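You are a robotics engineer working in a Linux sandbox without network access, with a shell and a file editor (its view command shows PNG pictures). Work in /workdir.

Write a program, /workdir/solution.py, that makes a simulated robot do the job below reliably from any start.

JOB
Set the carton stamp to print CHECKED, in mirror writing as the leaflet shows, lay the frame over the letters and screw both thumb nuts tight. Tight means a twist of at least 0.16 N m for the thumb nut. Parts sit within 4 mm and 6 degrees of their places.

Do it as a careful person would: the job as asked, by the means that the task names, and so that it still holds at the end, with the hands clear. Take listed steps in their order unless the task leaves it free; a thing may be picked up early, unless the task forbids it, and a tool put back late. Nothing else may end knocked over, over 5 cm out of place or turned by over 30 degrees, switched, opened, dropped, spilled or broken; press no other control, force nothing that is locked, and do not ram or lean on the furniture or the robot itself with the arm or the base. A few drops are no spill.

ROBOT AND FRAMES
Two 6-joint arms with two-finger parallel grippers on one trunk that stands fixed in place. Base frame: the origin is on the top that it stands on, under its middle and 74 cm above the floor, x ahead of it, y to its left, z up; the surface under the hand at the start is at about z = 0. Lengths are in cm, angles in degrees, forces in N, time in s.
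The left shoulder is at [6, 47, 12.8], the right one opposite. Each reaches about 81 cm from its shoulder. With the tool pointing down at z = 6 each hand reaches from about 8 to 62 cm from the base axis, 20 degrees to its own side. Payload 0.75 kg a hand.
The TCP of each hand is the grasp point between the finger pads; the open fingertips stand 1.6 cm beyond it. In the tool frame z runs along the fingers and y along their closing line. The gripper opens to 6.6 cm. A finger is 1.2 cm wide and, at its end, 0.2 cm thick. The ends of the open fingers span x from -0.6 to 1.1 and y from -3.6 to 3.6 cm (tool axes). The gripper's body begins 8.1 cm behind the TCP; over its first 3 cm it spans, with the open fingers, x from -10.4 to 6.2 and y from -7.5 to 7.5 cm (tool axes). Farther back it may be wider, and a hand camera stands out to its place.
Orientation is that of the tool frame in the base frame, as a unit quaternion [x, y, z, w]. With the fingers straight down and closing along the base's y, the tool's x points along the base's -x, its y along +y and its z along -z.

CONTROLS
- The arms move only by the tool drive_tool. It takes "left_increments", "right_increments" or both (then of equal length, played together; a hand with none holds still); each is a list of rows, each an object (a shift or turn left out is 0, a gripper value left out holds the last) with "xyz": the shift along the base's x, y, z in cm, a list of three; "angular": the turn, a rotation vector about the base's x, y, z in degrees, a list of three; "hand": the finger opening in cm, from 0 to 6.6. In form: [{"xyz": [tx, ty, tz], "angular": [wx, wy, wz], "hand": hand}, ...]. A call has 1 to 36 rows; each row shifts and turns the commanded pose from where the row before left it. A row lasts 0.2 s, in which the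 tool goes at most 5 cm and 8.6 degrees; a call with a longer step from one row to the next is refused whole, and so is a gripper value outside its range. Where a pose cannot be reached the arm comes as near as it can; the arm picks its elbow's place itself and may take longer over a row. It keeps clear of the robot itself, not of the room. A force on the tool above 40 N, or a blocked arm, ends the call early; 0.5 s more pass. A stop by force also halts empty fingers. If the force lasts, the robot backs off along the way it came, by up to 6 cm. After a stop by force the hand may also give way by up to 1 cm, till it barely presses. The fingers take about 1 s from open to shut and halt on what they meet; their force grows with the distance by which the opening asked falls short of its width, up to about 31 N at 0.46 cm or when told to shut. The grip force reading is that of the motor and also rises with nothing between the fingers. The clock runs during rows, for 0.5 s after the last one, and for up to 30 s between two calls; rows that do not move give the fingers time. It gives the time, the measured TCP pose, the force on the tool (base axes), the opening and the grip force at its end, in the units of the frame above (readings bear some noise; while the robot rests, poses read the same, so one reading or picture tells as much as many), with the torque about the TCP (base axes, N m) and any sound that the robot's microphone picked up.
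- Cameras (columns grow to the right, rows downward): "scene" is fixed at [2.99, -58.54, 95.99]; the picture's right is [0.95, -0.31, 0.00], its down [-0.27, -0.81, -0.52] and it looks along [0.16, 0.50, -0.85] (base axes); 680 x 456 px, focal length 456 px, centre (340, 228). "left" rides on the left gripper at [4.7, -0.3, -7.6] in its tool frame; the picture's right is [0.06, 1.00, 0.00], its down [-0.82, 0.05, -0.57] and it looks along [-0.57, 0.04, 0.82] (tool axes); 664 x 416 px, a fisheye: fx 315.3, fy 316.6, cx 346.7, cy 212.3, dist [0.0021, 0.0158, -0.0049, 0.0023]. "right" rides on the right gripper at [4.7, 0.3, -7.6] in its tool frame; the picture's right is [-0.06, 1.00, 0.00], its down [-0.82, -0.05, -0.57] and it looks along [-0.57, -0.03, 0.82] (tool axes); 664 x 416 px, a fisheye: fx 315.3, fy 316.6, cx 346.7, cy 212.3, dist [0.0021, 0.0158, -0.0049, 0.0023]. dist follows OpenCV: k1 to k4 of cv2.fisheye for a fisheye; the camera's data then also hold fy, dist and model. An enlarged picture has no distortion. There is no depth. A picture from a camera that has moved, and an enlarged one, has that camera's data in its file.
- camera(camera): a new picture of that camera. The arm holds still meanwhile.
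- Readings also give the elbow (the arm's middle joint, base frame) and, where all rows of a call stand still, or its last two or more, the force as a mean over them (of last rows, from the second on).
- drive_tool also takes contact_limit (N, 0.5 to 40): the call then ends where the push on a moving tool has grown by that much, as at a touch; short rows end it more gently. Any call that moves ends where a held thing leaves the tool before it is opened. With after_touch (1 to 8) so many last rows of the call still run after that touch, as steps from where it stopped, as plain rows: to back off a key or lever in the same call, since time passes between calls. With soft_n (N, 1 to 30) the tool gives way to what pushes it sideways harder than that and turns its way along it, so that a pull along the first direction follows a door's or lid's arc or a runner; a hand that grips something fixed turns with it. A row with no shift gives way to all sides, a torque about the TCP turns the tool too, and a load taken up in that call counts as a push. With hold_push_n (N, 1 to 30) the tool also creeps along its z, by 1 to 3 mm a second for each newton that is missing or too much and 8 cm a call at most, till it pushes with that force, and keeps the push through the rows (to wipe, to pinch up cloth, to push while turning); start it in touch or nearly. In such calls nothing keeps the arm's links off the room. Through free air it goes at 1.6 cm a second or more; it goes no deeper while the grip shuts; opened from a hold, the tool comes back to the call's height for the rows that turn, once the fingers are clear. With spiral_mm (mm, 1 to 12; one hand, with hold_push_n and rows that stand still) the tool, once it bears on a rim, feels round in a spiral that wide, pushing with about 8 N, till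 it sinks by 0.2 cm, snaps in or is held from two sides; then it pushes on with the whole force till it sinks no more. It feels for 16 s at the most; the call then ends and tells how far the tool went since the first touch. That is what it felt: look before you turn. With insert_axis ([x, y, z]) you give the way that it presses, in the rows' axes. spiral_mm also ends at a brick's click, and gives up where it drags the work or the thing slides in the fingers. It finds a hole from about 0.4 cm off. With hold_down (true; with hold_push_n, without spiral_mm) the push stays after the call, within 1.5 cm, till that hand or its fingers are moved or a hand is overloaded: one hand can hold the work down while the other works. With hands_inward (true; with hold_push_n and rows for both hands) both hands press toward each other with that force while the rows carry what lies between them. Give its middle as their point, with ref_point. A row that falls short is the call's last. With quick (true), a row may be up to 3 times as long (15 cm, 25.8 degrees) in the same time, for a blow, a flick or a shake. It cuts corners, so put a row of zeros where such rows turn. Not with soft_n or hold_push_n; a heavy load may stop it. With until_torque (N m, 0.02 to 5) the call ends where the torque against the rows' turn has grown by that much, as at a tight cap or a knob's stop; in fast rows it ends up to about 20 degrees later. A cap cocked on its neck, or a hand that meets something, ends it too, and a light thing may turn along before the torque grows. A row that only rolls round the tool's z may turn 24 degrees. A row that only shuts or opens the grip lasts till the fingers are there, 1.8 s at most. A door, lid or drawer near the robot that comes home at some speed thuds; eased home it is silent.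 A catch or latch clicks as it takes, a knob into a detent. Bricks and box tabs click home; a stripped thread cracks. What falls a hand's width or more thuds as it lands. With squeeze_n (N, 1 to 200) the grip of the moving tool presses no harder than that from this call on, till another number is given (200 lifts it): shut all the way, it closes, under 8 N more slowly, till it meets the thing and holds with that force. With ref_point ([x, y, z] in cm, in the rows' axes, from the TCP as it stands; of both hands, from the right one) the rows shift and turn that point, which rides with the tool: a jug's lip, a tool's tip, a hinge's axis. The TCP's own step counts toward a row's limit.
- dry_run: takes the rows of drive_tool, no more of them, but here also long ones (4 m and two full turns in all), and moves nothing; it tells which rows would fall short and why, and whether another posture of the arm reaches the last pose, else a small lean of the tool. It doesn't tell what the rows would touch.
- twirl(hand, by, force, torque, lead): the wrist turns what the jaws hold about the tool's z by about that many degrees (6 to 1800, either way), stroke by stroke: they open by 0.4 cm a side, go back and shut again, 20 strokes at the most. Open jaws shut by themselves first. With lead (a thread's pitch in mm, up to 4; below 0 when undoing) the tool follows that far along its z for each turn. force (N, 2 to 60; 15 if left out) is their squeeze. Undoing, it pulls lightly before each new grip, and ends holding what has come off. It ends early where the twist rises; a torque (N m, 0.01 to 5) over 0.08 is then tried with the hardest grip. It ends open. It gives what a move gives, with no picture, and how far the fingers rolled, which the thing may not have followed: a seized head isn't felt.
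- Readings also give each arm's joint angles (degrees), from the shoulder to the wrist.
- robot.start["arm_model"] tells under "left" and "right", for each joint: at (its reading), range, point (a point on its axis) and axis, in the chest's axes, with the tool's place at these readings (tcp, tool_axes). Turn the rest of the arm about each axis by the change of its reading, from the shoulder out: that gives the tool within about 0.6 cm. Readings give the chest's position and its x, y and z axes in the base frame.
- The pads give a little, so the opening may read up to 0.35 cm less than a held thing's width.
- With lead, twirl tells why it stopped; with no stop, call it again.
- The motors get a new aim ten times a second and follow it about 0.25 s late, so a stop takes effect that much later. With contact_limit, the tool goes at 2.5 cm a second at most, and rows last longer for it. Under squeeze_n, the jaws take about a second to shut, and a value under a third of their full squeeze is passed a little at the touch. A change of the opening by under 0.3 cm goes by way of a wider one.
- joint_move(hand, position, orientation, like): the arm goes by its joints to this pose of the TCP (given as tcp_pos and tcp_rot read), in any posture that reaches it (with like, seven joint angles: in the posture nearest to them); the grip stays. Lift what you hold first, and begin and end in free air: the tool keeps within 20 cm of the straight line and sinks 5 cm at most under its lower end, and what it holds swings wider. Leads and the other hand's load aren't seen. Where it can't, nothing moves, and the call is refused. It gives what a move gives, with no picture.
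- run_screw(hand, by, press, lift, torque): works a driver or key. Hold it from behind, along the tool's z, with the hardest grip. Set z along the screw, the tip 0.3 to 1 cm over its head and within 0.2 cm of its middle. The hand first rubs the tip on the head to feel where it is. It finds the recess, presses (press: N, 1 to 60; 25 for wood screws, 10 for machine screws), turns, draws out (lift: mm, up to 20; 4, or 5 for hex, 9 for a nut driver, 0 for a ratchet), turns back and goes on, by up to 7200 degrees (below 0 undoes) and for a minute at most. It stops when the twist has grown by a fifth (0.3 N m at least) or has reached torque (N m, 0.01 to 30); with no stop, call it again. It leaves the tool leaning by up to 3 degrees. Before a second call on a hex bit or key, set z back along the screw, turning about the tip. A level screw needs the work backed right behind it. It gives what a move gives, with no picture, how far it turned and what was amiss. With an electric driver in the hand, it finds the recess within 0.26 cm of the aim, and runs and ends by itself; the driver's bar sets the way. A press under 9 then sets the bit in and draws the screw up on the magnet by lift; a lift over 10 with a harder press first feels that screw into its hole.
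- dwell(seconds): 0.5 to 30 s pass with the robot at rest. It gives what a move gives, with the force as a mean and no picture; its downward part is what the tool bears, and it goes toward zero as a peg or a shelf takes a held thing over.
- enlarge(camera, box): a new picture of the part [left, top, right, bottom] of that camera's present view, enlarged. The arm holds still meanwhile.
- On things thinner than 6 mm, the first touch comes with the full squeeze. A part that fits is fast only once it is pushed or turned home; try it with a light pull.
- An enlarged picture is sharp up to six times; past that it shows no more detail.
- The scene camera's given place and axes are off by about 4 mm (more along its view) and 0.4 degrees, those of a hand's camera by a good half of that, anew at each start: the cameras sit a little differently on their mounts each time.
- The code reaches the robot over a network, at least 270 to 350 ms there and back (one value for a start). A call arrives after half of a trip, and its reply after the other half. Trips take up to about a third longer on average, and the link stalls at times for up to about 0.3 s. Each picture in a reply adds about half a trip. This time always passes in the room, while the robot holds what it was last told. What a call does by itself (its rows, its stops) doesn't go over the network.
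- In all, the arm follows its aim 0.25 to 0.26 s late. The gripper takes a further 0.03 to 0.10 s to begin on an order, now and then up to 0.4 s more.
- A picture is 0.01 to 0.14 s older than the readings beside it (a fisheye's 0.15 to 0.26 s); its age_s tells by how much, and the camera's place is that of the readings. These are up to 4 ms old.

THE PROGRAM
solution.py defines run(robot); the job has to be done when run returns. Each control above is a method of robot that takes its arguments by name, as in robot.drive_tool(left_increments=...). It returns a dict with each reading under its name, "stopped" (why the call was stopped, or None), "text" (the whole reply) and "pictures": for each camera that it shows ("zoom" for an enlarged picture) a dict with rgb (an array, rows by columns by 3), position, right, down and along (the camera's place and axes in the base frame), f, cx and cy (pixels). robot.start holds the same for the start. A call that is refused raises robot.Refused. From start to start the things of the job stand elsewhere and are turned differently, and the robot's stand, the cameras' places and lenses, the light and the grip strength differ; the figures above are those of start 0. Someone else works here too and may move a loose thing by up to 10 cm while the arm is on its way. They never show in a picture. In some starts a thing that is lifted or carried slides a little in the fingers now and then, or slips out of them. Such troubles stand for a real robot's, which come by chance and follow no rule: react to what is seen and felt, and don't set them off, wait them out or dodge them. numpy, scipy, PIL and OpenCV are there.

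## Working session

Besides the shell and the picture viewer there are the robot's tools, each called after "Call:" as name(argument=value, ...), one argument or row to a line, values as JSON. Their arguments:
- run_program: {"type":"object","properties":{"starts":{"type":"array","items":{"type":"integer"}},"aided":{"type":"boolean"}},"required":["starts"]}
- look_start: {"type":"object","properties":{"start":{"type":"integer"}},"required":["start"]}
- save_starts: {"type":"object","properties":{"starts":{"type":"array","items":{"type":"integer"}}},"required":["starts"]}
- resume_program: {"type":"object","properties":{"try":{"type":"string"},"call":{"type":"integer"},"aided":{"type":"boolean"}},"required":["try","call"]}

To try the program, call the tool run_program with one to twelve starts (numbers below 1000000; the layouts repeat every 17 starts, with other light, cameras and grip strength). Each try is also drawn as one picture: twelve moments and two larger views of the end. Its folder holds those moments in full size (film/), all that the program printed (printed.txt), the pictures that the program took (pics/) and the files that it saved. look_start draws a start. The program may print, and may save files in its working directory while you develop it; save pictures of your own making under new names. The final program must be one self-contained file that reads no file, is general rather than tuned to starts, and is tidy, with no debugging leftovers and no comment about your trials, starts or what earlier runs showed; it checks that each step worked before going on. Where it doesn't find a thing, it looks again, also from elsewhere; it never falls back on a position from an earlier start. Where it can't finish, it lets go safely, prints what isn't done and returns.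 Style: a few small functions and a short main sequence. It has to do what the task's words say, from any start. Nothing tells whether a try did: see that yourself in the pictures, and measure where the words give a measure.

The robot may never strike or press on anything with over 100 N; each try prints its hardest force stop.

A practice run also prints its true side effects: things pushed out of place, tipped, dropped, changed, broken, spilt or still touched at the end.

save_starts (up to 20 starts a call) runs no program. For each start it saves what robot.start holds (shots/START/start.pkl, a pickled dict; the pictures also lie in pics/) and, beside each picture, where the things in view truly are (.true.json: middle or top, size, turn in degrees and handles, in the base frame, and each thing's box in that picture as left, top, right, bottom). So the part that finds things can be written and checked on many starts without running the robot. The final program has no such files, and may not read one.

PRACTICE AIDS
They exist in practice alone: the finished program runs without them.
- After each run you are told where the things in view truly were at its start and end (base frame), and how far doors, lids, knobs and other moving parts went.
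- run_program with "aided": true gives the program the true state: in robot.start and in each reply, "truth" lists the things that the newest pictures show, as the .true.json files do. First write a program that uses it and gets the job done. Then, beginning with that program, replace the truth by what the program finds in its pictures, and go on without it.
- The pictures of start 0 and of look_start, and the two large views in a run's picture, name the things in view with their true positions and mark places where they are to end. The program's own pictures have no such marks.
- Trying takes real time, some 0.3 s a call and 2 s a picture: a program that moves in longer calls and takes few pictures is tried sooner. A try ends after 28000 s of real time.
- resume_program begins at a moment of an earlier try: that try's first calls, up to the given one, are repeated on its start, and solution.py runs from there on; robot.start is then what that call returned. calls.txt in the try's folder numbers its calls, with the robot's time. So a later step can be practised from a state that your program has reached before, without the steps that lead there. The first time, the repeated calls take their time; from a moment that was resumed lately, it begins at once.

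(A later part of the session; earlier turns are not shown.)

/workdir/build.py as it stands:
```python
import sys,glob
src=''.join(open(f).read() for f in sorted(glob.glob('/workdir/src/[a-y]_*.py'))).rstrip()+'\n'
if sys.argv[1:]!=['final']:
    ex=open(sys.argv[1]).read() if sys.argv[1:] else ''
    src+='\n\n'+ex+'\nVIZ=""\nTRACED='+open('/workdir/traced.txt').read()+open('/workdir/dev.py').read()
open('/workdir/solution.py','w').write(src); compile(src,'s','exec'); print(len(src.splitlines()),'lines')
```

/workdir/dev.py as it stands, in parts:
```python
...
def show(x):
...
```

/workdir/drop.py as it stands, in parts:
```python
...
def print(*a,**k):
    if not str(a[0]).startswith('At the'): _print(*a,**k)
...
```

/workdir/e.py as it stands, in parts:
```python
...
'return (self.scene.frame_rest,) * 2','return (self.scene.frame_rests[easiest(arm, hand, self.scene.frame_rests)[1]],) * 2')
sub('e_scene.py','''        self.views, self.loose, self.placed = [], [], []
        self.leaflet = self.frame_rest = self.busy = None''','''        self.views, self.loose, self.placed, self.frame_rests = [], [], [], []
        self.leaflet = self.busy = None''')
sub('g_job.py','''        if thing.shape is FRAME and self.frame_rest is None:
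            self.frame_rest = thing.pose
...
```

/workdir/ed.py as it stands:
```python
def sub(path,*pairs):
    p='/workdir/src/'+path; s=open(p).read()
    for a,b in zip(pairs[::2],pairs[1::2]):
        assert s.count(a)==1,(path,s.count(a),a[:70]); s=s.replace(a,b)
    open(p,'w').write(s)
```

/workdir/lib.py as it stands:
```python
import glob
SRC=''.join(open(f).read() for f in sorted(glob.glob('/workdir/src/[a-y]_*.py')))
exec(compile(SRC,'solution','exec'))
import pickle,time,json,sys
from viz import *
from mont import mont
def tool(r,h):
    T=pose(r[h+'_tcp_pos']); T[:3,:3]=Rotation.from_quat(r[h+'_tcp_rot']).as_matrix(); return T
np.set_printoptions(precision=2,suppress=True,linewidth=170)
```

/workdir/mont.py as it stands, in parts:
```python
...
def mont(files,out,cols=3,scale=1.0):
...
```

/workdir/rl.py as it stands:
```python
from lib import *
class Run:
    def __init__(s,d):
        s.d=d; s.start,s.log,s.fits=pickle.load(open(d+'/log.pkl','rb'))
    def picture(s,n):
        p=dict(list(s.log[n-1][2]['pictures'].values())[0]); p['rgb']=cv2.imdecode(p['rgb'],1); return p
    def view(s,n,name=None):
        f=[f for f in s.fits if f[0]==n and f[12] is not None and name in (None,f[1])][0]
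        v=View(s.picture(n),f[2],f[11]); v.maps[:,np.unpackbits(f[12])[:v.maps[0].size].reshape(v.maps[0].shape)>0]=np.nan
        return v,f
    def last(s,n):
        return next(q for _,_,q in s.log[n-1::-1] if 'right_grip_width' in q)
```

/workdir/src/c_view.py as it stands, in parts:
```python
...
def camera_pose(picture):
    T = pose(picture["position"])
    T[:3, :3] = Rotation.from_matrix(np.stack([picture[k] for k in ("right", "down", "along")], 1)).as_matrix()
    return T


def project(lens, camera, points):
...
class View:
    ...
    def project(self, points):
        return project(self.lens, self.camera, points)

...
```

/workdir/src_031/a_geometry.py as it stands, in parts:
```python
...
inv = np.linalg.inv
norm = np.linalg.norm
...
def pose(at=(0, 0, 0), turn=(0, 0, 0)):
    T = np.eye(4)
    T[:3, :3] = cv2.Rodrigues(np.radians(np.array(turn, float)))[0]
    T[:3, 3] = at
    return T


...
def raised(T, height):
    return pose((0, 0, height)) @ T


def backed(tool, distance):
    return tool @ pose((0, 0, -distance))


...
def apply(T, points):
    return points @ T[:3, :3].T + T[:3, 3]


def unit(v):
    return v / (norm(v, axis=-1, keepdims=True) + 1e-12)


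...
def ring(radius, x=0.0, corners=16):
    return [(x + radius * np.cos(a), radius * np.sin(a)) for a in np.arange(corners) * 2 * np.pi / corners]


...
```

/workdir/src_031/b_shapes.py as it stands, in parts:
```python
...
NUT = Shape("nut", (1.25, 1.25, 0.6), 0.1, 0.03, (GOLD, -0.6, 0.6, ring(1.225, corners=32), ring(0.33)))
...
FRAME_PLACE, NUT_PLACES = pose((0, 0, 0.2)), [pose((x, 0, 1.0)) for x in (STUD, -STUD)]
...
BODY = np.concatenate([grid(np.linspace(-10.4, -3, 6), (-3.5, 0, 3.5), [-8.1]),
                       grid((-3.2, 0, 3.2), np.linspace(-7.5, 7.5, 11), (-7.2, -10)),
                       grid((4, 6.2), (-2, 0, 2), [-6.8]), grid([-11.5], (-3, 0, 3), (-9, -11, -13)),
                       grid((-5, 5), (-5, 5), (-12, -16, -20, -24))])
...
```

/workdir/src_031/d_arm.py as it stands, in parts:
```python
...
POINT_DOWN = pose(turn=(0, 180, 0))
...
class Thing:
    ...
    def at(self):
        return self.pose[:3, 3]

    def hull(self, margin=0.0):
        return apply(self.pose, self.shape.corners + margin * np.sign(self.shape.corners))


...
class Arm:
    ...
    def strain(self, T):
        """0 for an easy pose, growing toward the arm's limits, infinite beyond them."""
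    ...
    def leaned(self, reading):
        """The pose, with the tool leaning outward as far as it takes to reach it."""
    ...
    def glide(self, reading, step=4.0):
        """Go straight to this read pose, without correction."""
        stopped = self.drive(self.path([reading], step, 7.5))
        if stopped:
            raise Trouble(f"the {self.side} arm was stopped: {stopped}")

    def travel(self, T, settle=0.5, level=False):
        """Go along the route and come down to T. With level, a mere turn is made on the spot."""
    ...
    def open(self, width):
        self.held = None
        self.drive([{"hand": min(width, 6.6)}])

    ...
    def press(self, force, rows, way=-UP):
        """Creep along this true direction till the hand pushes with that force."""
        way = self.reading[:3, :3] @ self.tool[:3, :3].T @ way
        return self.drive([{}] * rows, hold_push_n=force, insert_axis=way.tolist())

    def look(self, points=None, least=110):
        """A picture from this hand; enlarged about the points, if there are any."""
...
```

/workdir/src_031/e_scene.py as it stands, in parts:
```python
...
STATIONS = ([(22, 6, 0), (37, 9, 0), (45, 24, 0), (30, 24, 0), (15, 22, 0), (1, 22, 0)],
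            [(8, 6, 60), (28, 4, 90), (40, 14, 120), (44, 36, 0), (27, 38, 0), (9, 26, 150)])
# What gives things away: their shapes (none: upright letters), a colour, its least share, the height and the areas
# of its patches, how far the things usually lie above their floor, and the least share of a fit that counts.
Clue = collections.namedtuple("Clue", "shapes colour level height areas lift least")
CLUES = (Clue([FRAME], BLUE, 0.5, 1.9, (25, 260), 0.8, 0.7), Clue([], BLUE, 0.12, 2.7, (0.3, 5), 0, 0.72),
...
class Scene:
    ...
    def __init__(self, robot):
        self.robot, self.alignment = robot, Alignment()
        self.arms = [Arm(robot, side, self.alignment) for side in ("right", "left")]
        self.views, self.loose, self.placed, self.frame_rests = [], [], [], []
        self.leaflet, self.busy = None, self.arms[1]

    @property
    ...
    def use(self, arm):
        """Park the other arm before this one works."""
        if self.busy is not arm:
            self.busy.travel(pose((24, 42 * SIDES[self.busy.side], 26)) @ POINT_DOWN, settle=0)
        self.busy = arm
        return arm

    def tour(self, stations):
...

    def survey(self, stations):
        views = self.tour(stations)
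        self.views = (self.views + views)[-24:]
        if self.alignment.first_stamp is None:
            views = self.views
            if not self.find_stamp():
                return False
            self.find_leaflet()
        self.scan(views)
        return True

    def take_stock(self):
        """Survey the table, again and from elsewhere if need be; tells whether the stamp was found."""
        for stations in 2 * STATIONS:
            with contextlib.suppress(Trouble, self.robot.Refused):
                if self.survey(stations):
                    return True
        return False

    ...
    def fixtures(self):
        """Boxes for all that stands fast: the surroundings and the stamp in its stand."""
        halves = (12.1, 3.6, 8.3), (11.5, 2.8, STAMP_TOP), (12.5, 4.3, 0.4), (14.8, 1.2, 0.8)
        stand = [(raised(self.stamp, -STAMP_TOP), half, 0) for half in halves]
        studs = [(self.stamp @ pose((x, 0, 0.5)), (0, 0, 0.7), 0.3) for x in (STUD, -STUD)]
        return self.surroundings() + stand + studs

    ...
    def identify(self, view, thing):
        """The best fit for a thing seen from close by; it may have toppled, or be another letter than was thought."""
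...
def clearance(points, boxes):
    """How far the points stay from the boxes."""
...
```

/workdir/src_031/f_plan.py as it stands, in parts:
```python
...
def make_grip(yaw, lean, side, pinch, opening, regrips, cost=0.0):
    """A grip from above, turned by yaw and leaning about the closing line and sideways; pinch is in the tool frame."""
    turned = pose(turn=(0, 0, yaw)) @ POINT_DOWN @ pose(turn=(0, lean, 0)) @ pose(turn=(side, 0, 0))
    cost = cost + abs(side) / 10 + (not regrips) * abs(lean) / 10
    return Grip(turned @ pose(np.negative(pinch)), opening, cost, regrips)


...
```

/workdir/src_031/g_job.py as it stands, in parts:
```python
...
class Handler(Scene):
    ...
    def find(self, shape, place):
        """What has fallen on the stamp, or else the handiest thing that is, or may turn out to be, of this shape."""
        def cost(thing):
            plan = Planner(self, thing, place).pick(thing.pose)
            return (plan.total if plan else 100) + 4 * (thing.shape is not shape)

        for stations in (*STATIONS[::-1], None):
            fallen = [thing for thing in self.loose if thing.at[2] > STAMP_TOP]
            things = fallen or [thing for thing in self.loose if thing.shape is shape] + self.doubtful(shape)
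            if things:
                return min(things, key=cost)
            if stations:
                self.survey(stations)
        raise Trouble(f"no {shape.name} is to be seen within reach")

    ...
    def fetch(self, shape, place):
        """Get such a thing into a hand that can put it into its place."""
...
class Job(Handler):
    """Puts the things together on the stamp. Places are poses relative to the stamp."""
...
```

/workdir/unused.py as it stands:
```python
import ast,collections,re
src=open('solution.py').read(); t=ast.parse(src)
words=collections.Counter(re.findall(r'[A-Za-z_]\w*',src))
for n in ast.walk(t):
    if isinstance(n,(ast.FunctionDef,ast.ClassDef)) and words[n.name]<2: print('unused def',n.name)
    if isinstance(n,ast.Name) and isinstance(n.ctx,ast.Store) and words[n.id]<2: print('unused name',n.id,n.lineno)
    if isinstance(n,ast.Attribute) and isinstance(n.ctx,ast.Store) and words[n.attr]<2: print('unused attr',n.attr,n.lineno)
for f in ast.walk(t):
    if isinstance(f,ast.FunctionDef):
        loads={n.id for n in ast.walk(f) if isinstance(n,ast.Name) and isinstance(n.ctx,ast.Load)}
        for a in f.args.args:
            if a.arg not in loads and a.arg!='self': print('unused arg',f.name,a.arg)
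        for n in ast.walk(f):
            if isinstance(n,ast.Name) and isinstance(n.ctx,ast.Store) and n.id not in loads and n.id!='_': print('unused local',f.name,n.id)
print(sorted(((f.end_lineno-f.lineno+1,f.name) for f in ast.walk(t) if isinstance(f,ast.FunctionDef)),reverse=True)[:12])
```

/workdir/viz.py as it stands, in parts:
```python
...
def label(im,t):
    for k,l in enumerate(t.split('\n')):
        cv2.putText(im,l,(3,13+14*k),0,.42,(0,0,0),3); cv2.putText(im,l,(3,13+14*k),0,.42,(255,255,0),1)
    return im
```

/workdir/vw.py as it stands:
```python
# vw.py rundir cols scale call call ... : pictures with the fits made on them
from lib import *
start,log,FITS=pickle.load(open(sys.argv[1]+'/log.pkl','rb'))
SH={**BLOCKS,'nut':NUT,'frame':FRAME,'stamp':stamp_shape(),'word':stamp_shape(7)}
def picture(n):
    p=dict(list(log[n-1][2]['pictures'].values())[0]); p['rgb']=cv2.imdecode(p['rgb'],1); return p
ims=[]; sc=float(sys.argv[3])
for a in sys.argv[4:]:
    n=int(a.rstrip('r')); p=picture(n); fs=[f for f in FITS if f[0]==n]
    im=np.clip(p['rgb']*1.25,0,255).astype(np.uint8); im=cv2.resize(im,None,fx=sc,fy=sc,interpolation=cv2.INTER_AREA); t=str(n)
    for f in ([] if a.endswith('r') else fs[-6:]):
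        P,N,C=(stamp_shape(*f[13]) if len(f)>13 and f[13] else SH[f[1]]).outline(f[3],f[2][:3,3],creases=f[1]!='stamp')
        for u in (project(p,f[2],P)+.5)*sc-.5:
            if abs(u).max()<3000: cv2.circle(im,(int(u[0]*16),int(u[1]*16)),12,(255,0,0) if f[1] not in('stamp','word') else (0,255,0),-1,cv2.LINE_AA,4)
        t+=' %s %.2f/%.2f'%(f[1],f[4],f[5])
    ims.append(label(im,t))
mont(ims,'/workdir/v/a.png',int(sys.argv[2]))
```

```bash
cd /workdir; cat > t45.py <<'E'
from rl import *
import glob
out=[]
for d in sorted(glob.glob('runs/0*/log.pkl')):
    d=d[:-8]
    try: r=Run(d)
    except Exception as e: print(d,e); continue
    last={}
    for f in r.fits:
        if f[1]=='nut' and f[11] is not None and (f[0] not in last or f[4]>last[f[0]][4]): last[f[0]]=f
    for n,f in last.items():
        if f[4]<0.3 or abs(f[3][2,2])<0.9: continue
        p=r.picture(n); T=f[3]
        P=apply(T,np.array([(*q,0.6*np.sign(T[2,2])) for q in ring(0.8,corners=16)]))
        u=np.int32(project(p,f[2],P)+.5); h,w=p['rgb'].shape[:2]
        ok=(u[:,0]>=0)&(u[:,0]<w)&(u[:,1]>=0)&(u[:,1]<h)
        if ok.sum()<4: continue
        c=np.median(p['rgb'][u[ok,1],u[ok,0]],0)+4
        ray=unit(T[:3,3]-f[2][:3,3])
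        out.append((d,n,f[4],np.log(c[0]/c[2])-f[11][0],c.mean()/f[11][1],c-4,ray,norm(T[:3,3]-f[2][:3,3]),T[:3,3]))
pickle.dump(out,open('/tmp/nutcol.pkl','wb'))
print(len(out))
for o in sorted(out,key=lambda o:o[3])[:45]: print(o[0][5:],o[1],'sh%.2f w%.2f l%.2f'%o[2:5],o[5],o[6],'%.0f'%o[7],o[8])
E
time python3 t45.py
```

```text
runs/003_start10 not enough values to unpack (expected 3, got 2)
runs/006_start2 not enough values to unpack (expected 3, got 2)
runs/007_start10 not enough values to unpack (expected 3, got 2)
runs/007_start12 not enough values to unpack (expected 3, got 2)
runs/007_start6 not enough values to unpack (expected 3, got 2)
821
029_start62 14 sh0.95 w-0.50 l0.55 [65.  66.  62.5] [ 0.18 -0.39 -0.9 ] 43 [ 17.59 -37.99   0.46]
031_start91 14 sh0.93 w-0.50 l0.62 [84.5 82.5 80. ] [ 0.2  -0.35 -0.92] 39 [ 39.45 -23.2    0.74]
030_start79 14 sh0.92 w-0.49 l0.55 [76.5 75.  75.5] [ 0.17 -0.38 -0.91] 42 [ 17.52 -37.52   0.54]
030_start80 14 sh0.95 w-0.48 l0.54 [69.  68.  68.5] [ 0.25 -0.33 -0.91] 42 [ 50.2  -37.97   0.48]
030_start75 28 sh0.83 w-0.48 l0.30 [33.  34.  35.5] [ 0.1  -0.64 -0.76] 50 [ 14.54 -11.21   0.35]
031_start89 14 sh0.95 w-0.48 l0.65 [92. 88. 85.] [ 0.16 -0.36 -0.92] 42 [ 17.24 -36.04   0.59]
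021_start6 13 sh0.88 w-0.47 l0.56 [79. 81. 87.] [ 0.21 -0.34 -0.92] 39 [ 39.47 -23.22   0.68]
031_start92 14 sh0.95 w-0.27 l0.14 [17.5 15.5 12. ] [ 0.17 -0.43 -0.88] 43 [ 17.72 -40.48   0.53]
020_start43 13 sh0.93 w-0.25 l0.19 [26.5 22.5 17.5] [ 0.1  -0.49 -0.87] 44 [ 21.55 -27.69   0.57]
030_start76 14 sh0.94 w-0.18 l1.37 [224.  199.5 153. ] [ 0.06  0.01 -1.  ] 37 [ 32.98 -10.05   0.94]
030_start78 14 sh0.94 w-0.18 l1.31 [215. 193. 159.] [-0.05 -0.18 -0.98] 38 [ 15.27 -11.83   0.99]
030_start75 14 sh0.92 w-0.13 l0.16 [21.  19.5 15. ] [ 0.18 -0.43 -0.88] 43 [ 18.11 -40.12   0.51]
030_start73 14 sh0.95 w-0.11 l1.43 [227.  191.  141.5] [ 0.1   0.04 -0.99] 39 [ 13.38 -20.09   0.1 ]
020_start36 27 sh0.92 w-0.11 l1.26 [138.5 120.5  90.5] [ 0.17 -0.38 -0.91] 40 [38.54 -5.44  0.6 ]
021_start10 13 sh0.94 w-0.09 l1.01 [177. 158. 130.] [ 0.13 -0.37 -0.92] 41 [ 22.34 -20.59   0.71]
031_start90 14 sh0.95 w-0.08 l1.16 [211.5 182.  134.5] [ 0.12 -0.05 -0.99] 39 [ 30.68 -25.38   0.41]
031_start86 14 sh0.95 w-0.08 l1.24 [191.5 165.5 128.5] [ 0.09 -0.13 -0.99] 38 [ 13.41 -26.05   0.68]
030_start82 14 sh0.95 w-0.08 l1.24 [199.  170.5 122. ] [ 0.06  0.05 -1.  ] 39 [ 11.94 -19.19   0.23]
031_start84 14 sh0.95 w-0.07 l1.23 [188. 163. 120.] [ 0.2  -0.03 -0.98] 39 [ 33.31 -23.92   0.24]
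031_start85 14 sh0.95 w-0.07 l1.29 [216. 180. 134.] [ 0.04  0.15 -0.99] 38 [ 41.28 -17.88   0.12]
031_start87 14 sh0.94 w-0.06 l1.13 [181.  164.  130.5] [ 0.2   0.11 -0.97] 39 [38.41 -5.94  0.13]
030_start80 821 sh0.83 w-0.06 l1.20 [149.5 127.5  92.5] [ 0.34 -0.21 -0.92] 42 [36.57 29.48  0.65]
030_start81 14 sh0.94 w-0.06 l1.18 [202.5 182.5 133.5] [ 0.29 -0.03 -0.96] 40 [29.2  -6.62  0.17]
021_start2 13 sh0.95 w-0.04 l1.18 [193. 168. 124.] [ 0.2   0.1  -0.97] 39 [38.39 -6.05 -0.09]
031_start83 14 sh0.95 w-0.03 l1.21 [199.  172.5 124.5] [ 0.05 -0.   -1.  ] 38 [ 11.86 -21.42   0.34]
030_start74 14 sh0.95 w0.00 l0.90 [165.  144.5 104. ] [ 0.29  0.07 -0.96] 40 [ 21.23 -18.69  -0.02]
030_start77 14 sh0.86 w0.01 l0.99 [182.5 152.5 103.5] [ 0.28 -0.15 -0.95] 41 [ 21.51 -27.69   0.36]
020_start43 272 sh0.40 w0.44 l0.60 [111.   83.5  37. ] [-0.34 -0.2  -0.92] 10 [ 21.34 -28.96   3.61]
031_start85 579 sh0.89 w0.49 l1.24 [234. 193.  82.] [ 0.02 -0.02 -1.  ] 16 [ 21.54 -44.74   0.36]
008_start8 2 sh0.52 w0.56 l1.29 [245.5 217.   90.5] [-0.01 -0.15 -0.99] 39 [ 16.48 -11.23   0.47]
009_start10 2 sh0.77 w0.57 l1.23 [254.  220.5  95. ] [-0.06 -0.17 -0.98] 38 [ 15.05 -11.87   0.51]
008_start0 8 sh0.65 w0.68 l1.34 [210.5 170.   63. ] [-0.1  -0.5  -0.86] 45 [ 21.38 -45.27   0.28]
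015_start18 3 sh0.77 w0.74 l1.16 [197.  154.5  51. ] [-0.09 -0.49 -0.87] 43 [ 13.37 -26.03   0.59]
014_start31 3 sh0.80 w0.74 l0.88 [179. 142.  50.] [ 0.05 -0.67 -0.74] 51 [ 19.59 -39.64   0.46]
008_start4 12 sh0.60 w0.74 l0.92 [166. 127.  43.] [ 0.19  0.05 -0.98] 39 [  3.46 -19.37   0.27]
031_start84 795 sh0.93 w0.74 l1.10 [204.  160.   55.5] [-0.34 -0.23 -0.91] 11 [20.29 -0.21 10.24]
031_start84 695 sh0.93 w0.74 l1.06 [197.5 156.   53.5] [-0.36 -0.23 -0.91] 11 [20.31 -0.23 10.71]
031_start84 744 sh0.92 w0.74 l1.06 [197.5 155.5  53.5] [-0.36 -0.24 -0.9 ] 11 [20.26 -0.25 10.49]
030_start75 744 sh0.93 w0.74 l1.15 [230.  186.   70.5] [ 0.05 -0.06 -1.  ] 17 [ 18.16 -40.68   0.6 ]
031_start84 681 sh0.94 w0.75 l1.04 [193.  151.5  52. ] [-0.37 -0.24 -0.9 ] 11 [20.3  -0.25 10.76]
031_start89 644 sh0.94 w0.75 l1.17 [241.  184.5  62.5] [-0.33 -0.24 -0.91] 11 [20.2  -9.05 10.2 ]
030_start81 732 sh0.94 w0.75 l1.00 [206.5 169.5  58.5] [-0.34 -0.26 -0.9 ] 11 [20.12 -0.17 10.58]
030_start81 764 sh0.93 w0.76 l1.00 [208.5 171.   58.5] [-0.34 -0.26 -0.9 ] 10 [20.08 -0.15 10.47]
030_start81 745 sh0.91 w0.76 l0.90 [186.5 152.5  52. ] [-0.35 -0.24 -0.9 ] 10 [20.11 -0.15 10.53]
030_start81 782 sh0.92 w0.76 l0.93 [193.5 159.   54. ] [-0.33 -0.26 -0.91] 10 [20.12 -0.12 10.39]
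real	0m9.689s
user	0m8.350s
sys	0m1.337s
```

```bash
cd /workdir; cat ex7.py | head -40; cat > ex8.py <<'E'
def experiment(robot):
    job=Job(robot); job.take_stock()
    nut=[t for t in job.loose if t.shape is NUT][0]
    arm=job.use(job.arms[0]); arm.open(3.8); T=pose(nut.at)
    for back,yaws in ((7,range(-150,-29,20)),(2.8,range(-50,-131,-20))):
      for yaw in yaws:
        for lean in (0,):
            tool=backed(T@make_grip(yaw,lean,0,(0.1,0,1.3),3.8,0).hand,back)
            if arm.strain(tool)==np.inf or clearance(apply(tool,BODY),job.fixtures())<1: print('skip',yaw); continue
            arm.travel(tool,settle=0.8)
            view=arm.look(nut.hull(1.2)); f=job.identify(view,nut)
            print(len(robot.log),back,yaw,unit(nut.at-view.eye).round(2),show(f))
    arm.open(6.6)
    for x,y in ((15,-34),(15,-28),(15,-22),(15,-16),(15,-10),(9,-22),(21,-22)):
        arm.travel(pose((x-5,y,31))@POINT_DOWN,settle=0); view=arm.look(); print(len(robot.log),unit(nut.at-view.eye).round(2))
E
python3 build.py ex8.py
```

```text
def experiment(robot):
    job=Job(robot); job.take_stock()
    place=NUT_PLACES[0]
    for side,az,r,shape in ((0,111,11.6,NUT),(0,111,12.3,NUT),(0,111,13.2,NUT),(0,125,14.2,NUT),(1,-100,12.3,BLOCKS['E']),(1,-100,13.2,BLOCKS['E']),(1,-60,14.2,BLOCKS['E'])):
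        arm=job.arms[side]
        at=arm.shoulder*[1,1,0]+r*np.array([np.cos(np.radians(az)),np.sin(np.radians(az)),0])
        job.loose=[t for t in job.loose if norm(t.at-at)>9]
        thing=Thing(shape,resting(shape,at,UPRIGHT,37))
        n=len(TAP.log)
        plan=Planner(job,thing,place if shape is NUT else LETTER_PLACES[1]).proven_pick(thing.pose)
        msg='%s r%.1f dry runs %d %s'%(shape.name,r,len(TAP.log)-n,show(plan))
        if plan:
            try:
                T=raised(thing.pose@plan.grip.hand,0.3)
                plan.arm.open(plan.grip.opening)
                plan.arm.travel(backed(T,LOOK_BACK),settle=0.8); plan.arm.move(backed(T,2.8),0.15); plan.arm.move(T,0.1)
                msg+=' miss %s'%gap(plan.arm.tool,T)
                plan.arm.glide(raised(plan.arm.reading,4),step=1.5)
                plan.arm.travel(pose((24,30*SIDES[plan.arm.side],26))@POINT_DOWN,settle=0)
                msg+=' back ok'
            except Trouble as e: msg+=' ! %s'%e
        print(msg)
1566 lines
```

Call:
run_program(
  starts=[88],
  aided=true,
)

```text
start 88: the program ran to its end; ended at 60 s after 45 calls; force stops 0; side effects: none; picture: runs/032_start88/film.png
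truly, at the start (base frame, cm): letter d block middle [26.3, 26.1, 1.7], turned -53.0 degrees; letter e block middle [29.2, -7.0, 1.3], turned -131.0 degrees; letter k block middle [8.4, -1.4, 1.3], turned 6.0 degrees; letter e block middle [32.8, 11.0, 1.3], turned 65.0 degrees; letter h block middle [32.3, 2.3, 1.3], turned -162.0 degrees; letter c block middle [18.1, 39.4, 1.3], turned 39.0 degrees; type frame middle [24.0, -42.9, 1.6], turned -126.0 degrees; thumb nut middle [9.1, -32.5, 0.6], turned -34.0 degrees; thumb nut middle [-1.3, -31.6, 0.6], turned 91.0 degrees; letter a block middle [26.3, 11.7, 1.7], turned -92.0 degrees; type tray middle [23.0, 19.5, 0.5], turned -90.0 degrees; frame rest middle [24.0, -42.9, 0.7], turned -126.0 degrees; stamp leaflet middle [50.0, -1.9, 13.3], turned -102.0 degrees; carton stamp middle [20.0, -10.0, 5.8], turned -90.0 degrees
truly, at the end (base frame, cm): letter d block middle [26.3, 26.1, 1.7], turned -53.0 degrees; letter e block middle [29.2, -7.0, 1.3], turned -131.0 degrees; letter k block middle [8.4, -1.4, 1.3], turned 6.0 degrees; letter c block middle [4.1, 7.9, 1.3], turned -162.0 degrees; letter e block middle [32.8, 11.0, 1.3], turned 65.0 degrees; letter h block middle [32.3, 2.3, 1.3], turned -162.0 degrees; letter c block middle [18.1, 39.4, 1.3], turned 39.0 degrees; type frame middle [24.0, -42.9, 1.6], turned -126.0 degrees; thumb nut middle [9.1, -32.5, 0.6], turned -34.0 degrees; thumb nut middle [-1.3, -31.6, 0.6], turned 91.0 degrees; carton stamp middle [20.0, -10.0, 5.8], turned -90.0 degrees; type tray middle [23.0, 19.5, 0.5], turned -90.0 degrees; frame rest middle [24.0, -42.9, 0.7], turned -126.0 degrees; letter a block middle [26.3, 11.7, 1.7], turned -92.0 degrees
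skip -150
skip -130
skip -110
skip -90
skip -70
skip -50
skip -30
skip -50
skip -70
skip -90
skip -110
skip -130
33 [ 0.11  0.03 -0.99]
35 [ 0.1  -0.13 -0.99]
37 [ 0.1  -0.28 -0.96]
39 [ 0.1  -0.41 -0.91]
41 [ 0.1  -0.52 -0.85]
43 [ 0.24 -0.28 -0.93]
45 [-0.05 -0.27 -0.96]
calls 45 pics 19 sim 60 real 96 cpu 8 troubles 0
```

```bash
cd /workdir; cat > ex8.py <<'E'
def experiment(robot):
    job=Job(robot); job.take_stock()
    nut=[t for t in job.loose if t.shape is NUT][0]
    arm=job.fetch(NUT,NUT_PLACES[0])
    T=arm.tool@arm.grip; T[:3,3]=(9,-13,0.6)
    arm.travel(raised(T,1.2)@inv(arm.grip)); arm.press(2,14); nut.pose=arm.tool@arm.grip; arm.open(3.8); arm.glide(raised(arm.reading,5))
    arm=job.use(job.arms[1]); arm.open(3.8); T=pose(nut.at)
    for back,yaws in ((7,range(-150,-29,20)),(2.8,range(-50,-131,-20)),(0.7,range(-130,-49,20))):
      for yaw in yaws:
        for lean in (0,):
            tool=arm.leaned(backed(T@make_grip(yaw,lean,0,(0.1,0,1.3),3.8,0).hand,back))
            if arm.strain(tool)==np.inf or clearance(apply(tool,BODY),job.fixtures())<1: print('skip',yaw); continue
            arm.travel(tool,settle=0.8)
            view=arm.look(nut.hull(1.2)); f=job.identify(view,nut)
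            print(len(robot.log),back,yaw,unit(nut.at-view.eye).round(2),show(f))
            if f.share>0.85: nut.pose=f.pose; T=pose(nut.at)
E
python3 build.py ex8.py; cat > t46.py <<'E'
from rl import *
r=Run('runs/032_start88'); ims=[]
for n in range(33,46,2):
    p=r.picture(n); u=project(p,camera_pose(p),np.array([[9.1,-32.5,1.2]]))[0].astype(int)
    im=cv2.copyMakeBorder(p['rgb'],100,100,100,100,0)[u[1]+50:u[1]+150,u[0]+50:u[0]+150]
    ims.append(label(cv2.resize(im,None,fx=3,fy=3),str(n)))
mont(ims,'/workdir/v/a.png',4)
E
python3 t46.py
```

```text
1567 lines
```

View /workdir/v/a.png

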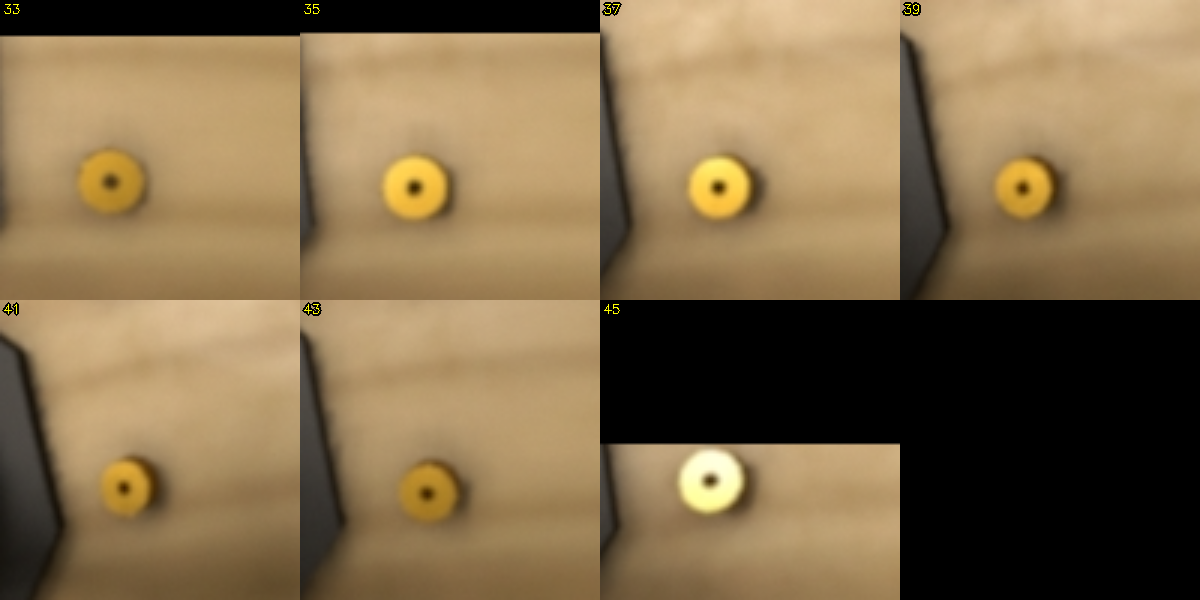

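Call:
run_program(
  starts=[88],
  aided=true,
)

```text
start 88: the program ran to its end; ended at 167 s after 107 calls; force stops 0; side effects: none; picture: runs/033_start88/film.png
truly, at the start (base frame, cm): letter d block middle [26.3, 26.1, 1.7], turned -53.0 degrees; letter e block middle [29.2, -7.0, 1.3], turned -131.0 degrees; letter k block middle [8.4, -1.4, 1.3], turned 6.0 degrees; letter e block middle [32.8, 11.0, 1.3], turned 65.0 degrees; letter h block middle [32.3, 2.3, 1.3], turned -162.0 degrees; letter c block middle [18.1, 39.4, 1.3], turned 39.0 degrees; type frame middle [24.0, -42.9, 1.6], turned -126.0 degrees; thumb nut middle [9.1, -32.5, 0.6], turned -34.0 degrees; thumb nut middle [-1.3, -31.6, 0.6], turned 91.0 degrees; letter a block middle [26.3, 11.7, 1.7], turned -92.0 degrees; type tray middle [23.0, 19.5, 0.5], turned -90.0 degrees; frame rest middle [24.0, -42.9, 0.7], turned -126.0 degrees; stamp leaflet middle [50.0, -1.9, 13.3], turned -102.0 degrees; carton stamp middle [20.0, -10.0, 5.8], turned -90.0 degrees
truly, at the end (base frame, cm): letter d block middle [26.3, 26.1, 1.7], turned -53.0 degrees; letter e block middle [29.2, -7.0, 1.3], turned -131.0 degrees; letter k block middle [8.4, -1.4, 1.3], turned 6.0 degrees; letter c block middle [4.1, 7.9, 1.3], turned -162.0 degrees; letter e block middle [32.8, 11.0, 1.3], turned 65.0 degrees; letter h block middle [32.3, 2.3, 1.3], turned -162.0 degrees; letter c block middle [18.1, 39.4, 1.3], turned 39.0 degrees; type frame middle [24.0, -42.9, 1.6], turned -126.0 degrees; thumb nut middle [8.4, -12.6, 0.6], turned -33.0 degrees; thumb nut middle [-1.3, -31.6, 0.6], turned 91.0 degrees; carton stamp middle [20.0, -10.0, 5.8], turned -90.0 degrees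; frame rest middle [24.0, -42.9, 0.7], turned -126.0 degrees; letter a block middle [26.3, 11.7, 1.7], turned -92.0 degrees; type tray middle [23.0, 19.5, 0.5], turned -90.0 degrees; stamp leaflet middle [50.0, -1.9, 13.3], turned -102.0 degrees
53 7 -150 [-0.24 -0.22 -0.95] nut(8.44 -12.96 0.43 y104.7 t0.8) sh0.91 bl0.00 seen1.00
58 7 -130 [-0.17 -0.32 -0.93] nut(8.44 -12.96 0.36 y104.7 t1.2) sh0.92 bl0.00 seen1.00
63 7 -110 [-0.09 -0.37 -0.93] nut(8.47 -12.93 0.41 y104.7 t0.5) sh0.92 bl0.00 seen1.00
65 7 -90 [ 0.   -0.38 -0.92] nut(8.54 -12.97 0.37 y104.7 t0.3) sh0.92 bl0.00 seen1.00
70 7 -70 [ 0.11 -0.37 -0.92] nut(8.51 -12.96 0.34 y104.7 t0.2) sh0.95 bl0.00 seen1.00
75 7 -50 [ 0.19 -0.33 -0.92] nut(8.56 -12.95 0.30 y104.7 t0.5) sh0.95 bl0.00 seen1.00
80 7 -30 [ 0.26 -0.25 -0.93] nut(8.57 -12.91 0.35 y104.7 t0.4) sh0.93 bl0.00 seen1.00
82 2.8 -50 [ 0.24 -0.37 -0.9 ] nut(8.52 -12.97 0.25 y104.7 t0.6) sh0.95 bl0.00 seen1.00
87 2.8 -70 [ 0.14 -0.44 -0.89] nut(8.46 -12.93 0.29 y104.7 t0.3) sh0.95 bl0.00 seen1.00
89 2.8 -90 [ 0.02 -0.45 -0.89] nut(8.43 -12.94 0.34 y104.7 t0.2) sh0.93 bl0.00 seen1.00
94 2.8 -110 [-0.12 -0.41 -0.9 ] nut(8.42 -12.88 0.30 y104.7 t1.3) sh0.94 bl0.00 seen1.00
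96 2.8 -130 [-0.23 -0.35 -0.91] nut(8.39 -12.96 0.37 y104.7 t1.1) sh0.93 bl0.00 seen1.00
98 0.7 -130 [-0.27 -0.41 -0.87] nut(8.38 -12.88 0.34 y104.7 t1.1) sh0.94 bl0.00 seen1.00
100 0.7 -110 [-0.17 -0.55 -0.82] nut(8.37 -12.96 0.25 y104.7 t0.4) sh0.94 bl0.00 seen1.00
105 0.7 -90 [ 0.01 -0.54 -0.84] nut(8.42 -12.92 0.31 y104.7 t0.5) sh0.94 bl0.00 seen1.00
107 0.7 -70 [ 0.16 -0.5  -0.85] nut(8.47 -12.92 0.30 y104.7 t0.2) sh0.95 bl0.00 seen1.00
skip -50
calls 107 pics 31 sim 166 real 158 cpu 17 troubles 0
```

```bash
cd /workdir; python3 vw.py runs/033_start88 5 0.4 53 58 63 65 70 75 87 89 94 105
```

```text
(no output)
```

View /workdir/v/a.png

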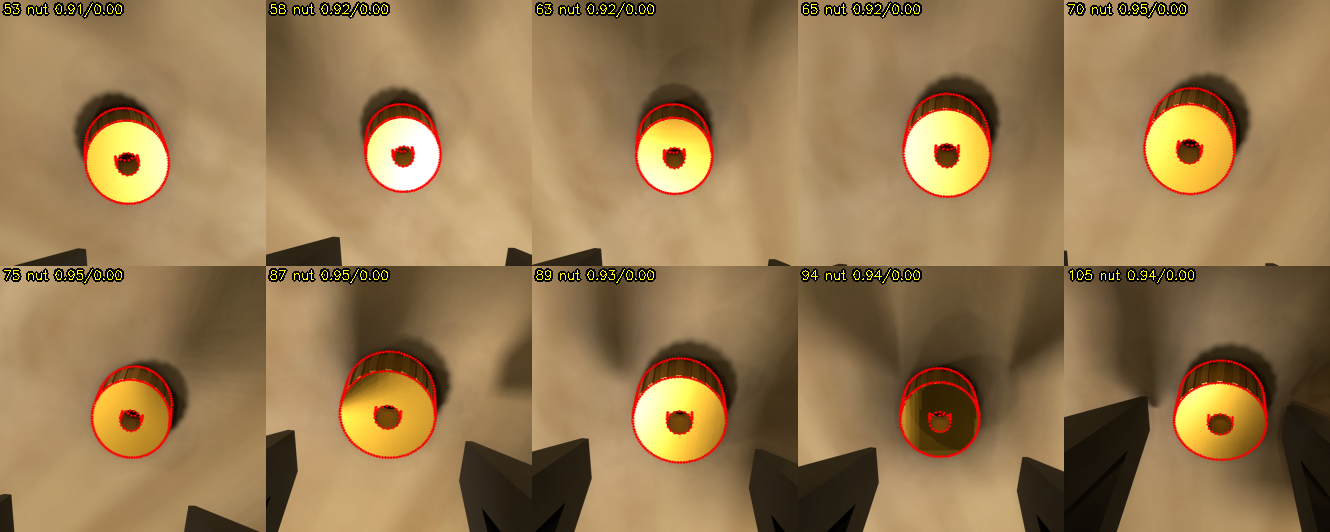

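```bash
cd /workdir; python3 - <<'E'
from ed import sub
sub('e_scene.py','''            [(8, 6, 60), (28, 4, 90), (40, 14, 120), (44, 36, 0), (27, 38, 0), (9, 26, 150)])
''','''            [(8, 6, 60), (28, 4, 90), (40, 14, 120), (44, 36, 0), (27, 38, 0), (9, 26, 150)])
# Later tours are shifted, since from any one place a thing may be hidden or mirror the lamp.
TOURS = [np.add(stations, (x, y, 0)) for x, y in ((0, 0), (-3, 7), (7, 1), (-3, -6)) for stations in STATIONS]
''','''        self.leaflet, self.busy = None, self.arms[1]
''','''        self.leaflet, self.busy, self.tours = None, self.arms[1], itertools.cycle(TOURS)
''','''    def survey(self, stations):
        views = self.tour(stations)
''','''    def survey(self):
        views = self.tour(next(self.tours))
''','''        for stations in 2 * STATIONS:
            with contextlib.suppress(Trouble, self.robot.Refused):
                if self.survey(stations):
''','''        for _ in TOURS:
            with contextlib.suppress(Trouble, self.robot.Refused):
                if self.survey():
''')
sub('g_job.py','''        for stations in (*STATIONS[::-1], None):
''','''        for surveys_left in (2, 1, 0):
''','''            if stations:
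                self.survey(stations)
''','''            if surveys_left:
                self.survey()
''')
E
cat > ex8.py <<'E'
def experiment(robot):
    job=Job(robot); job.take_stock()
    print([show(t) for t in job.loose if t.shape is NUT],len(job.loose))
    for k in range(7):
        job.loose=[]
        try: job.survey()
        except Trouble as e: print(k,e)
        print(k+1,' '.join('%s(%.0f %.0f)'%(t.shape.name,*t.at[:2]) for t in job.loose))
E
python3 build.py ex8.py
```

```text
1561 lines
```

Call:
run_program(
  starts=[88],
  aided=true,
)

```text
start 88: the program ran to its end; ended at 435 s after 224 calls; force stops 0; side effects: none; picture: runs/034_start88/film.png
truly, at the start (base frame, cm): letter d block middle [26.3, 26.1, 1.7], turned -53.0 degrees; letter e block middle [29.2, -7.0, 1.3], turned -131.0 degrees; letter k block middle [8.4, -1.4, 1.3], turned 6.0 degrees; letter e block middle [32.8, 11.0, 1.3], turned 65.0 degrees; letter h block middle [32.3, 2.3, 1.3], turned -162.0 degrees; letter c block middle [18.1, 39.4, 1.3], turned 39.0 degrees; type frame middle [24.0, -42.9, 1.6], turned -126.0 degrees; thumb nut middle [9.1, -32.5, 0.6], turned -34.0 degrees; thumb nut middle [-1.3, -31.6, 0.6], turned 91.0 degrees; letter a block middle [26.3, 11.7, 1.7], turned -92.0 degrees; type tray middle [23.0, 19.5, 0.5], turned -90.0 degrees; frame rest middle [24.0, -42.9, 0.7], turned -126.0 degrees; stamp leaflet middle [50.0, -1.9, 13.3], turned -102.0 degrees; carton stamp middle [20.0, -10.0, 5.8], turned -90.0 degrees
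truly, at the end (base frame, cm): letter d block middle [26.3, 26.1, 1.7], turned -53.0 degrees; letter e block middle [29.2, -7.0, 1.3], turned -131.0 degrees; letter k block middle [8.4, -1.4, 1.3], turned 6.0 degrees; letter c block middle [4.1, 7.9, 1.3], turned -162.0 degrees; letter e block middle [32.8, 11.0, 1.3], turned 65.0 degrees; letter h block middle [32.3, 2.3, 1.3], turned -162.0 degrees; letter c block middle [18.1, 39.4, 1.3], turned 39.0 degrees; type frame middle [24.0, -42.9, 1.6], turned -126.0 degrees; thumb nut middle [9.1, -32.5, 0.6], turned -34.0 degrees; thumb nut middle [-1.3, -31.6, 0.6], turned 91.0 degrees; frame rest middle [24.0, -42.9, 0.7], turned -126.0 degrees; type tray middle [23.0, 19.5, 0.5], turned -90.0 degrees; letter a block middle [26.3, 11.7, 1.7], turned -92.0 degrees; carton stamp middle [20.0, -10.0, 5.8], turned -90.0 degrees
['nut(9.73 -32.69 0.41 y99.8 t2.0)'] 10
1 frame(24 -43) C(4 7) H(33 2) K(9 -2) E(33 11) E(30 -7) D(27 26) A(27 11) nut(8 -33)
2 frame(24 -43) E(33 11) E(30 -7) D(27 26) A(27 12) H(33 2) C(18 39) C(5 7) K(9 -2) nut(-1 -32) nut(10 -33)
3 frame(24 -43) A(27 11) E(30 -7) C(18 39) C(4 7) E(33 11) D(26 26) H(33 2) K(9 -2) nut(9 -33) nut(-1 -32)
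4 frame(25 -43) E(30 -7) A(27 12) E(33 11) H(33 2) D(27 26) C(4 7) C(18 39) K(9 -2) K(3 -5) nut(10 -32)
5 H(33 2) K(9 -2) C(4 7) A(26 11) E(33 11) E(30 -7) D(27 26) nut(-1 -32)
6 frame(25 -43) H(33 2) E(33 11) A(27 11) D(27 26) E(30 -7) K(9 -2) C(4 7) C(18 39) nut(10 -33)
7 frame(24 -43) K(9 -2) E(30 -7) E(33 11) C(4 7) C(18 39) A(27 11) H(33 2) D(27 26)
calls 224 pics 96 sim 434 real 545 cpu 195 troubles 0
```

```bash
cd /workdir; rm -rf src_035; cp -r src src_035; python3 build.py final; python3 unused.py; awk 'length>120' solution.py; sed -n 1,100p solution.py; grep -n "truth\|open(\"\|pickle\|print" solution.py; df -h . | tail -1
```

```text
1462 lines
[(25, 'pick'), (21, 'patches'), (21, 'fit'), (19, 'rest'), (19, 'outline'), (19, 'move'), (19, 'check'), (19, 'bring'), (18, 'screw_nut'), (18, 'measure'), (18, '__init__'), (17, 'approach')]
"""Set the carton stamp to print CHECKED, lay the frame over the letters and screw both thumb nuts tight.

Lengths are in cm and angles in degrees. A pose is a 4 x 4 matrix; a small motion is a 6-vector (shift, turn).
The arm's readings are off by some degrees, so each fit is made by measuring both parts with the hand camera.
"""
import collections
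import contextlib
import functools
import itertools

import cv2
import numpy as np
from scipy.spatial.transform import Rotation

inv = np.linalg.inv
norm = np.linalg.norm


class Trouble(Exception):
    """A step has not worked."""


# ------------------------------------------------------------------ geometry

def pose(at=(0, 0, 0), turn=(0, 0, 0)):
    T = np.eye(4)
    T[:3, :3] = cv2.Rodrigues(np.radians(np.array(turn, float)))[0]
    T[:3, 3] = at
    return T


def nudge(T, motion):
    """T shifted, and turned about its own origin, in the base's axes."""
    out = pose(T[:3, 3] + motion[:3], motion[3:])
    out[:3, :3] = out[:3, :3] @ T[:3, :3]
    return out


def gap(A, B):
    """The motion that takes A to B."""
    return np.r_[B[:3, 3] - A[:3, 3], Rotation.from_matrix(B[:3, :3] @ A[:3, :3].T).as_rotvec(degrees=True)]


def raised(T, height):
    return pose((0, 0, height)) @ T


def backed(tool, distance):
    return tool @ pose((0, 0, -distance))


def yawed(T, angles):
    """T turned on the spot about the vertical by each of the angles."""
    return [nudge(T, np.r_[np.zeros(5), angle]) for angle in angles]


def apply(T, points):
    return points @ T[:3, :3].T + T[:3, 3]


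def unit(v):
    return v / (norm(v, axis=-1, keepdims=True) + 1e-12)


def tipping(a, b):
    """The shortest turn that takes the direction a to b."""
    axis = np.cross(a, b)
    return unit(axis) * np.degrees(np.arctan2(norm(axis), np.dot(a, b)))


def spread(*sigmas):
    return np.diag(np.square(sigmas))


def wrap(angle):
    return (angle + 180) % 360 - 180


def heading(v):
    return np.degrees(np.arctan2(v[1], v[0]))


def grid(*axes):
    return np.array(list(itertools.product(*axes)), float)


def box(x, y):
    return [(x, y), (-x, y), (-x, -y), (x, -y)]


def ring(radius, x=0.0, corners=16):
    return [(x + radius * np.cos(a), radius * np.sin(a)) for a in np.arange(corners) * 2 * np.pi / corners]


def mirrored(half):
    return half + [(x, -y) for x, y in half[::-1] if y]


# ------------------------------------------------------------------ what the things look like

1:"""Set the carton stamp to print CHECKED, lay the frame over the letters and screw both thumb nuts tight.
1442:                print(f"At the {shape.name}: {trouble}.")
1462:    print("Not done: " + ", ".join(shape.name for _, shape, _ in steps) if steps else "Done.")
/dev/vda        252G  5.4G   76G   7% /
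```

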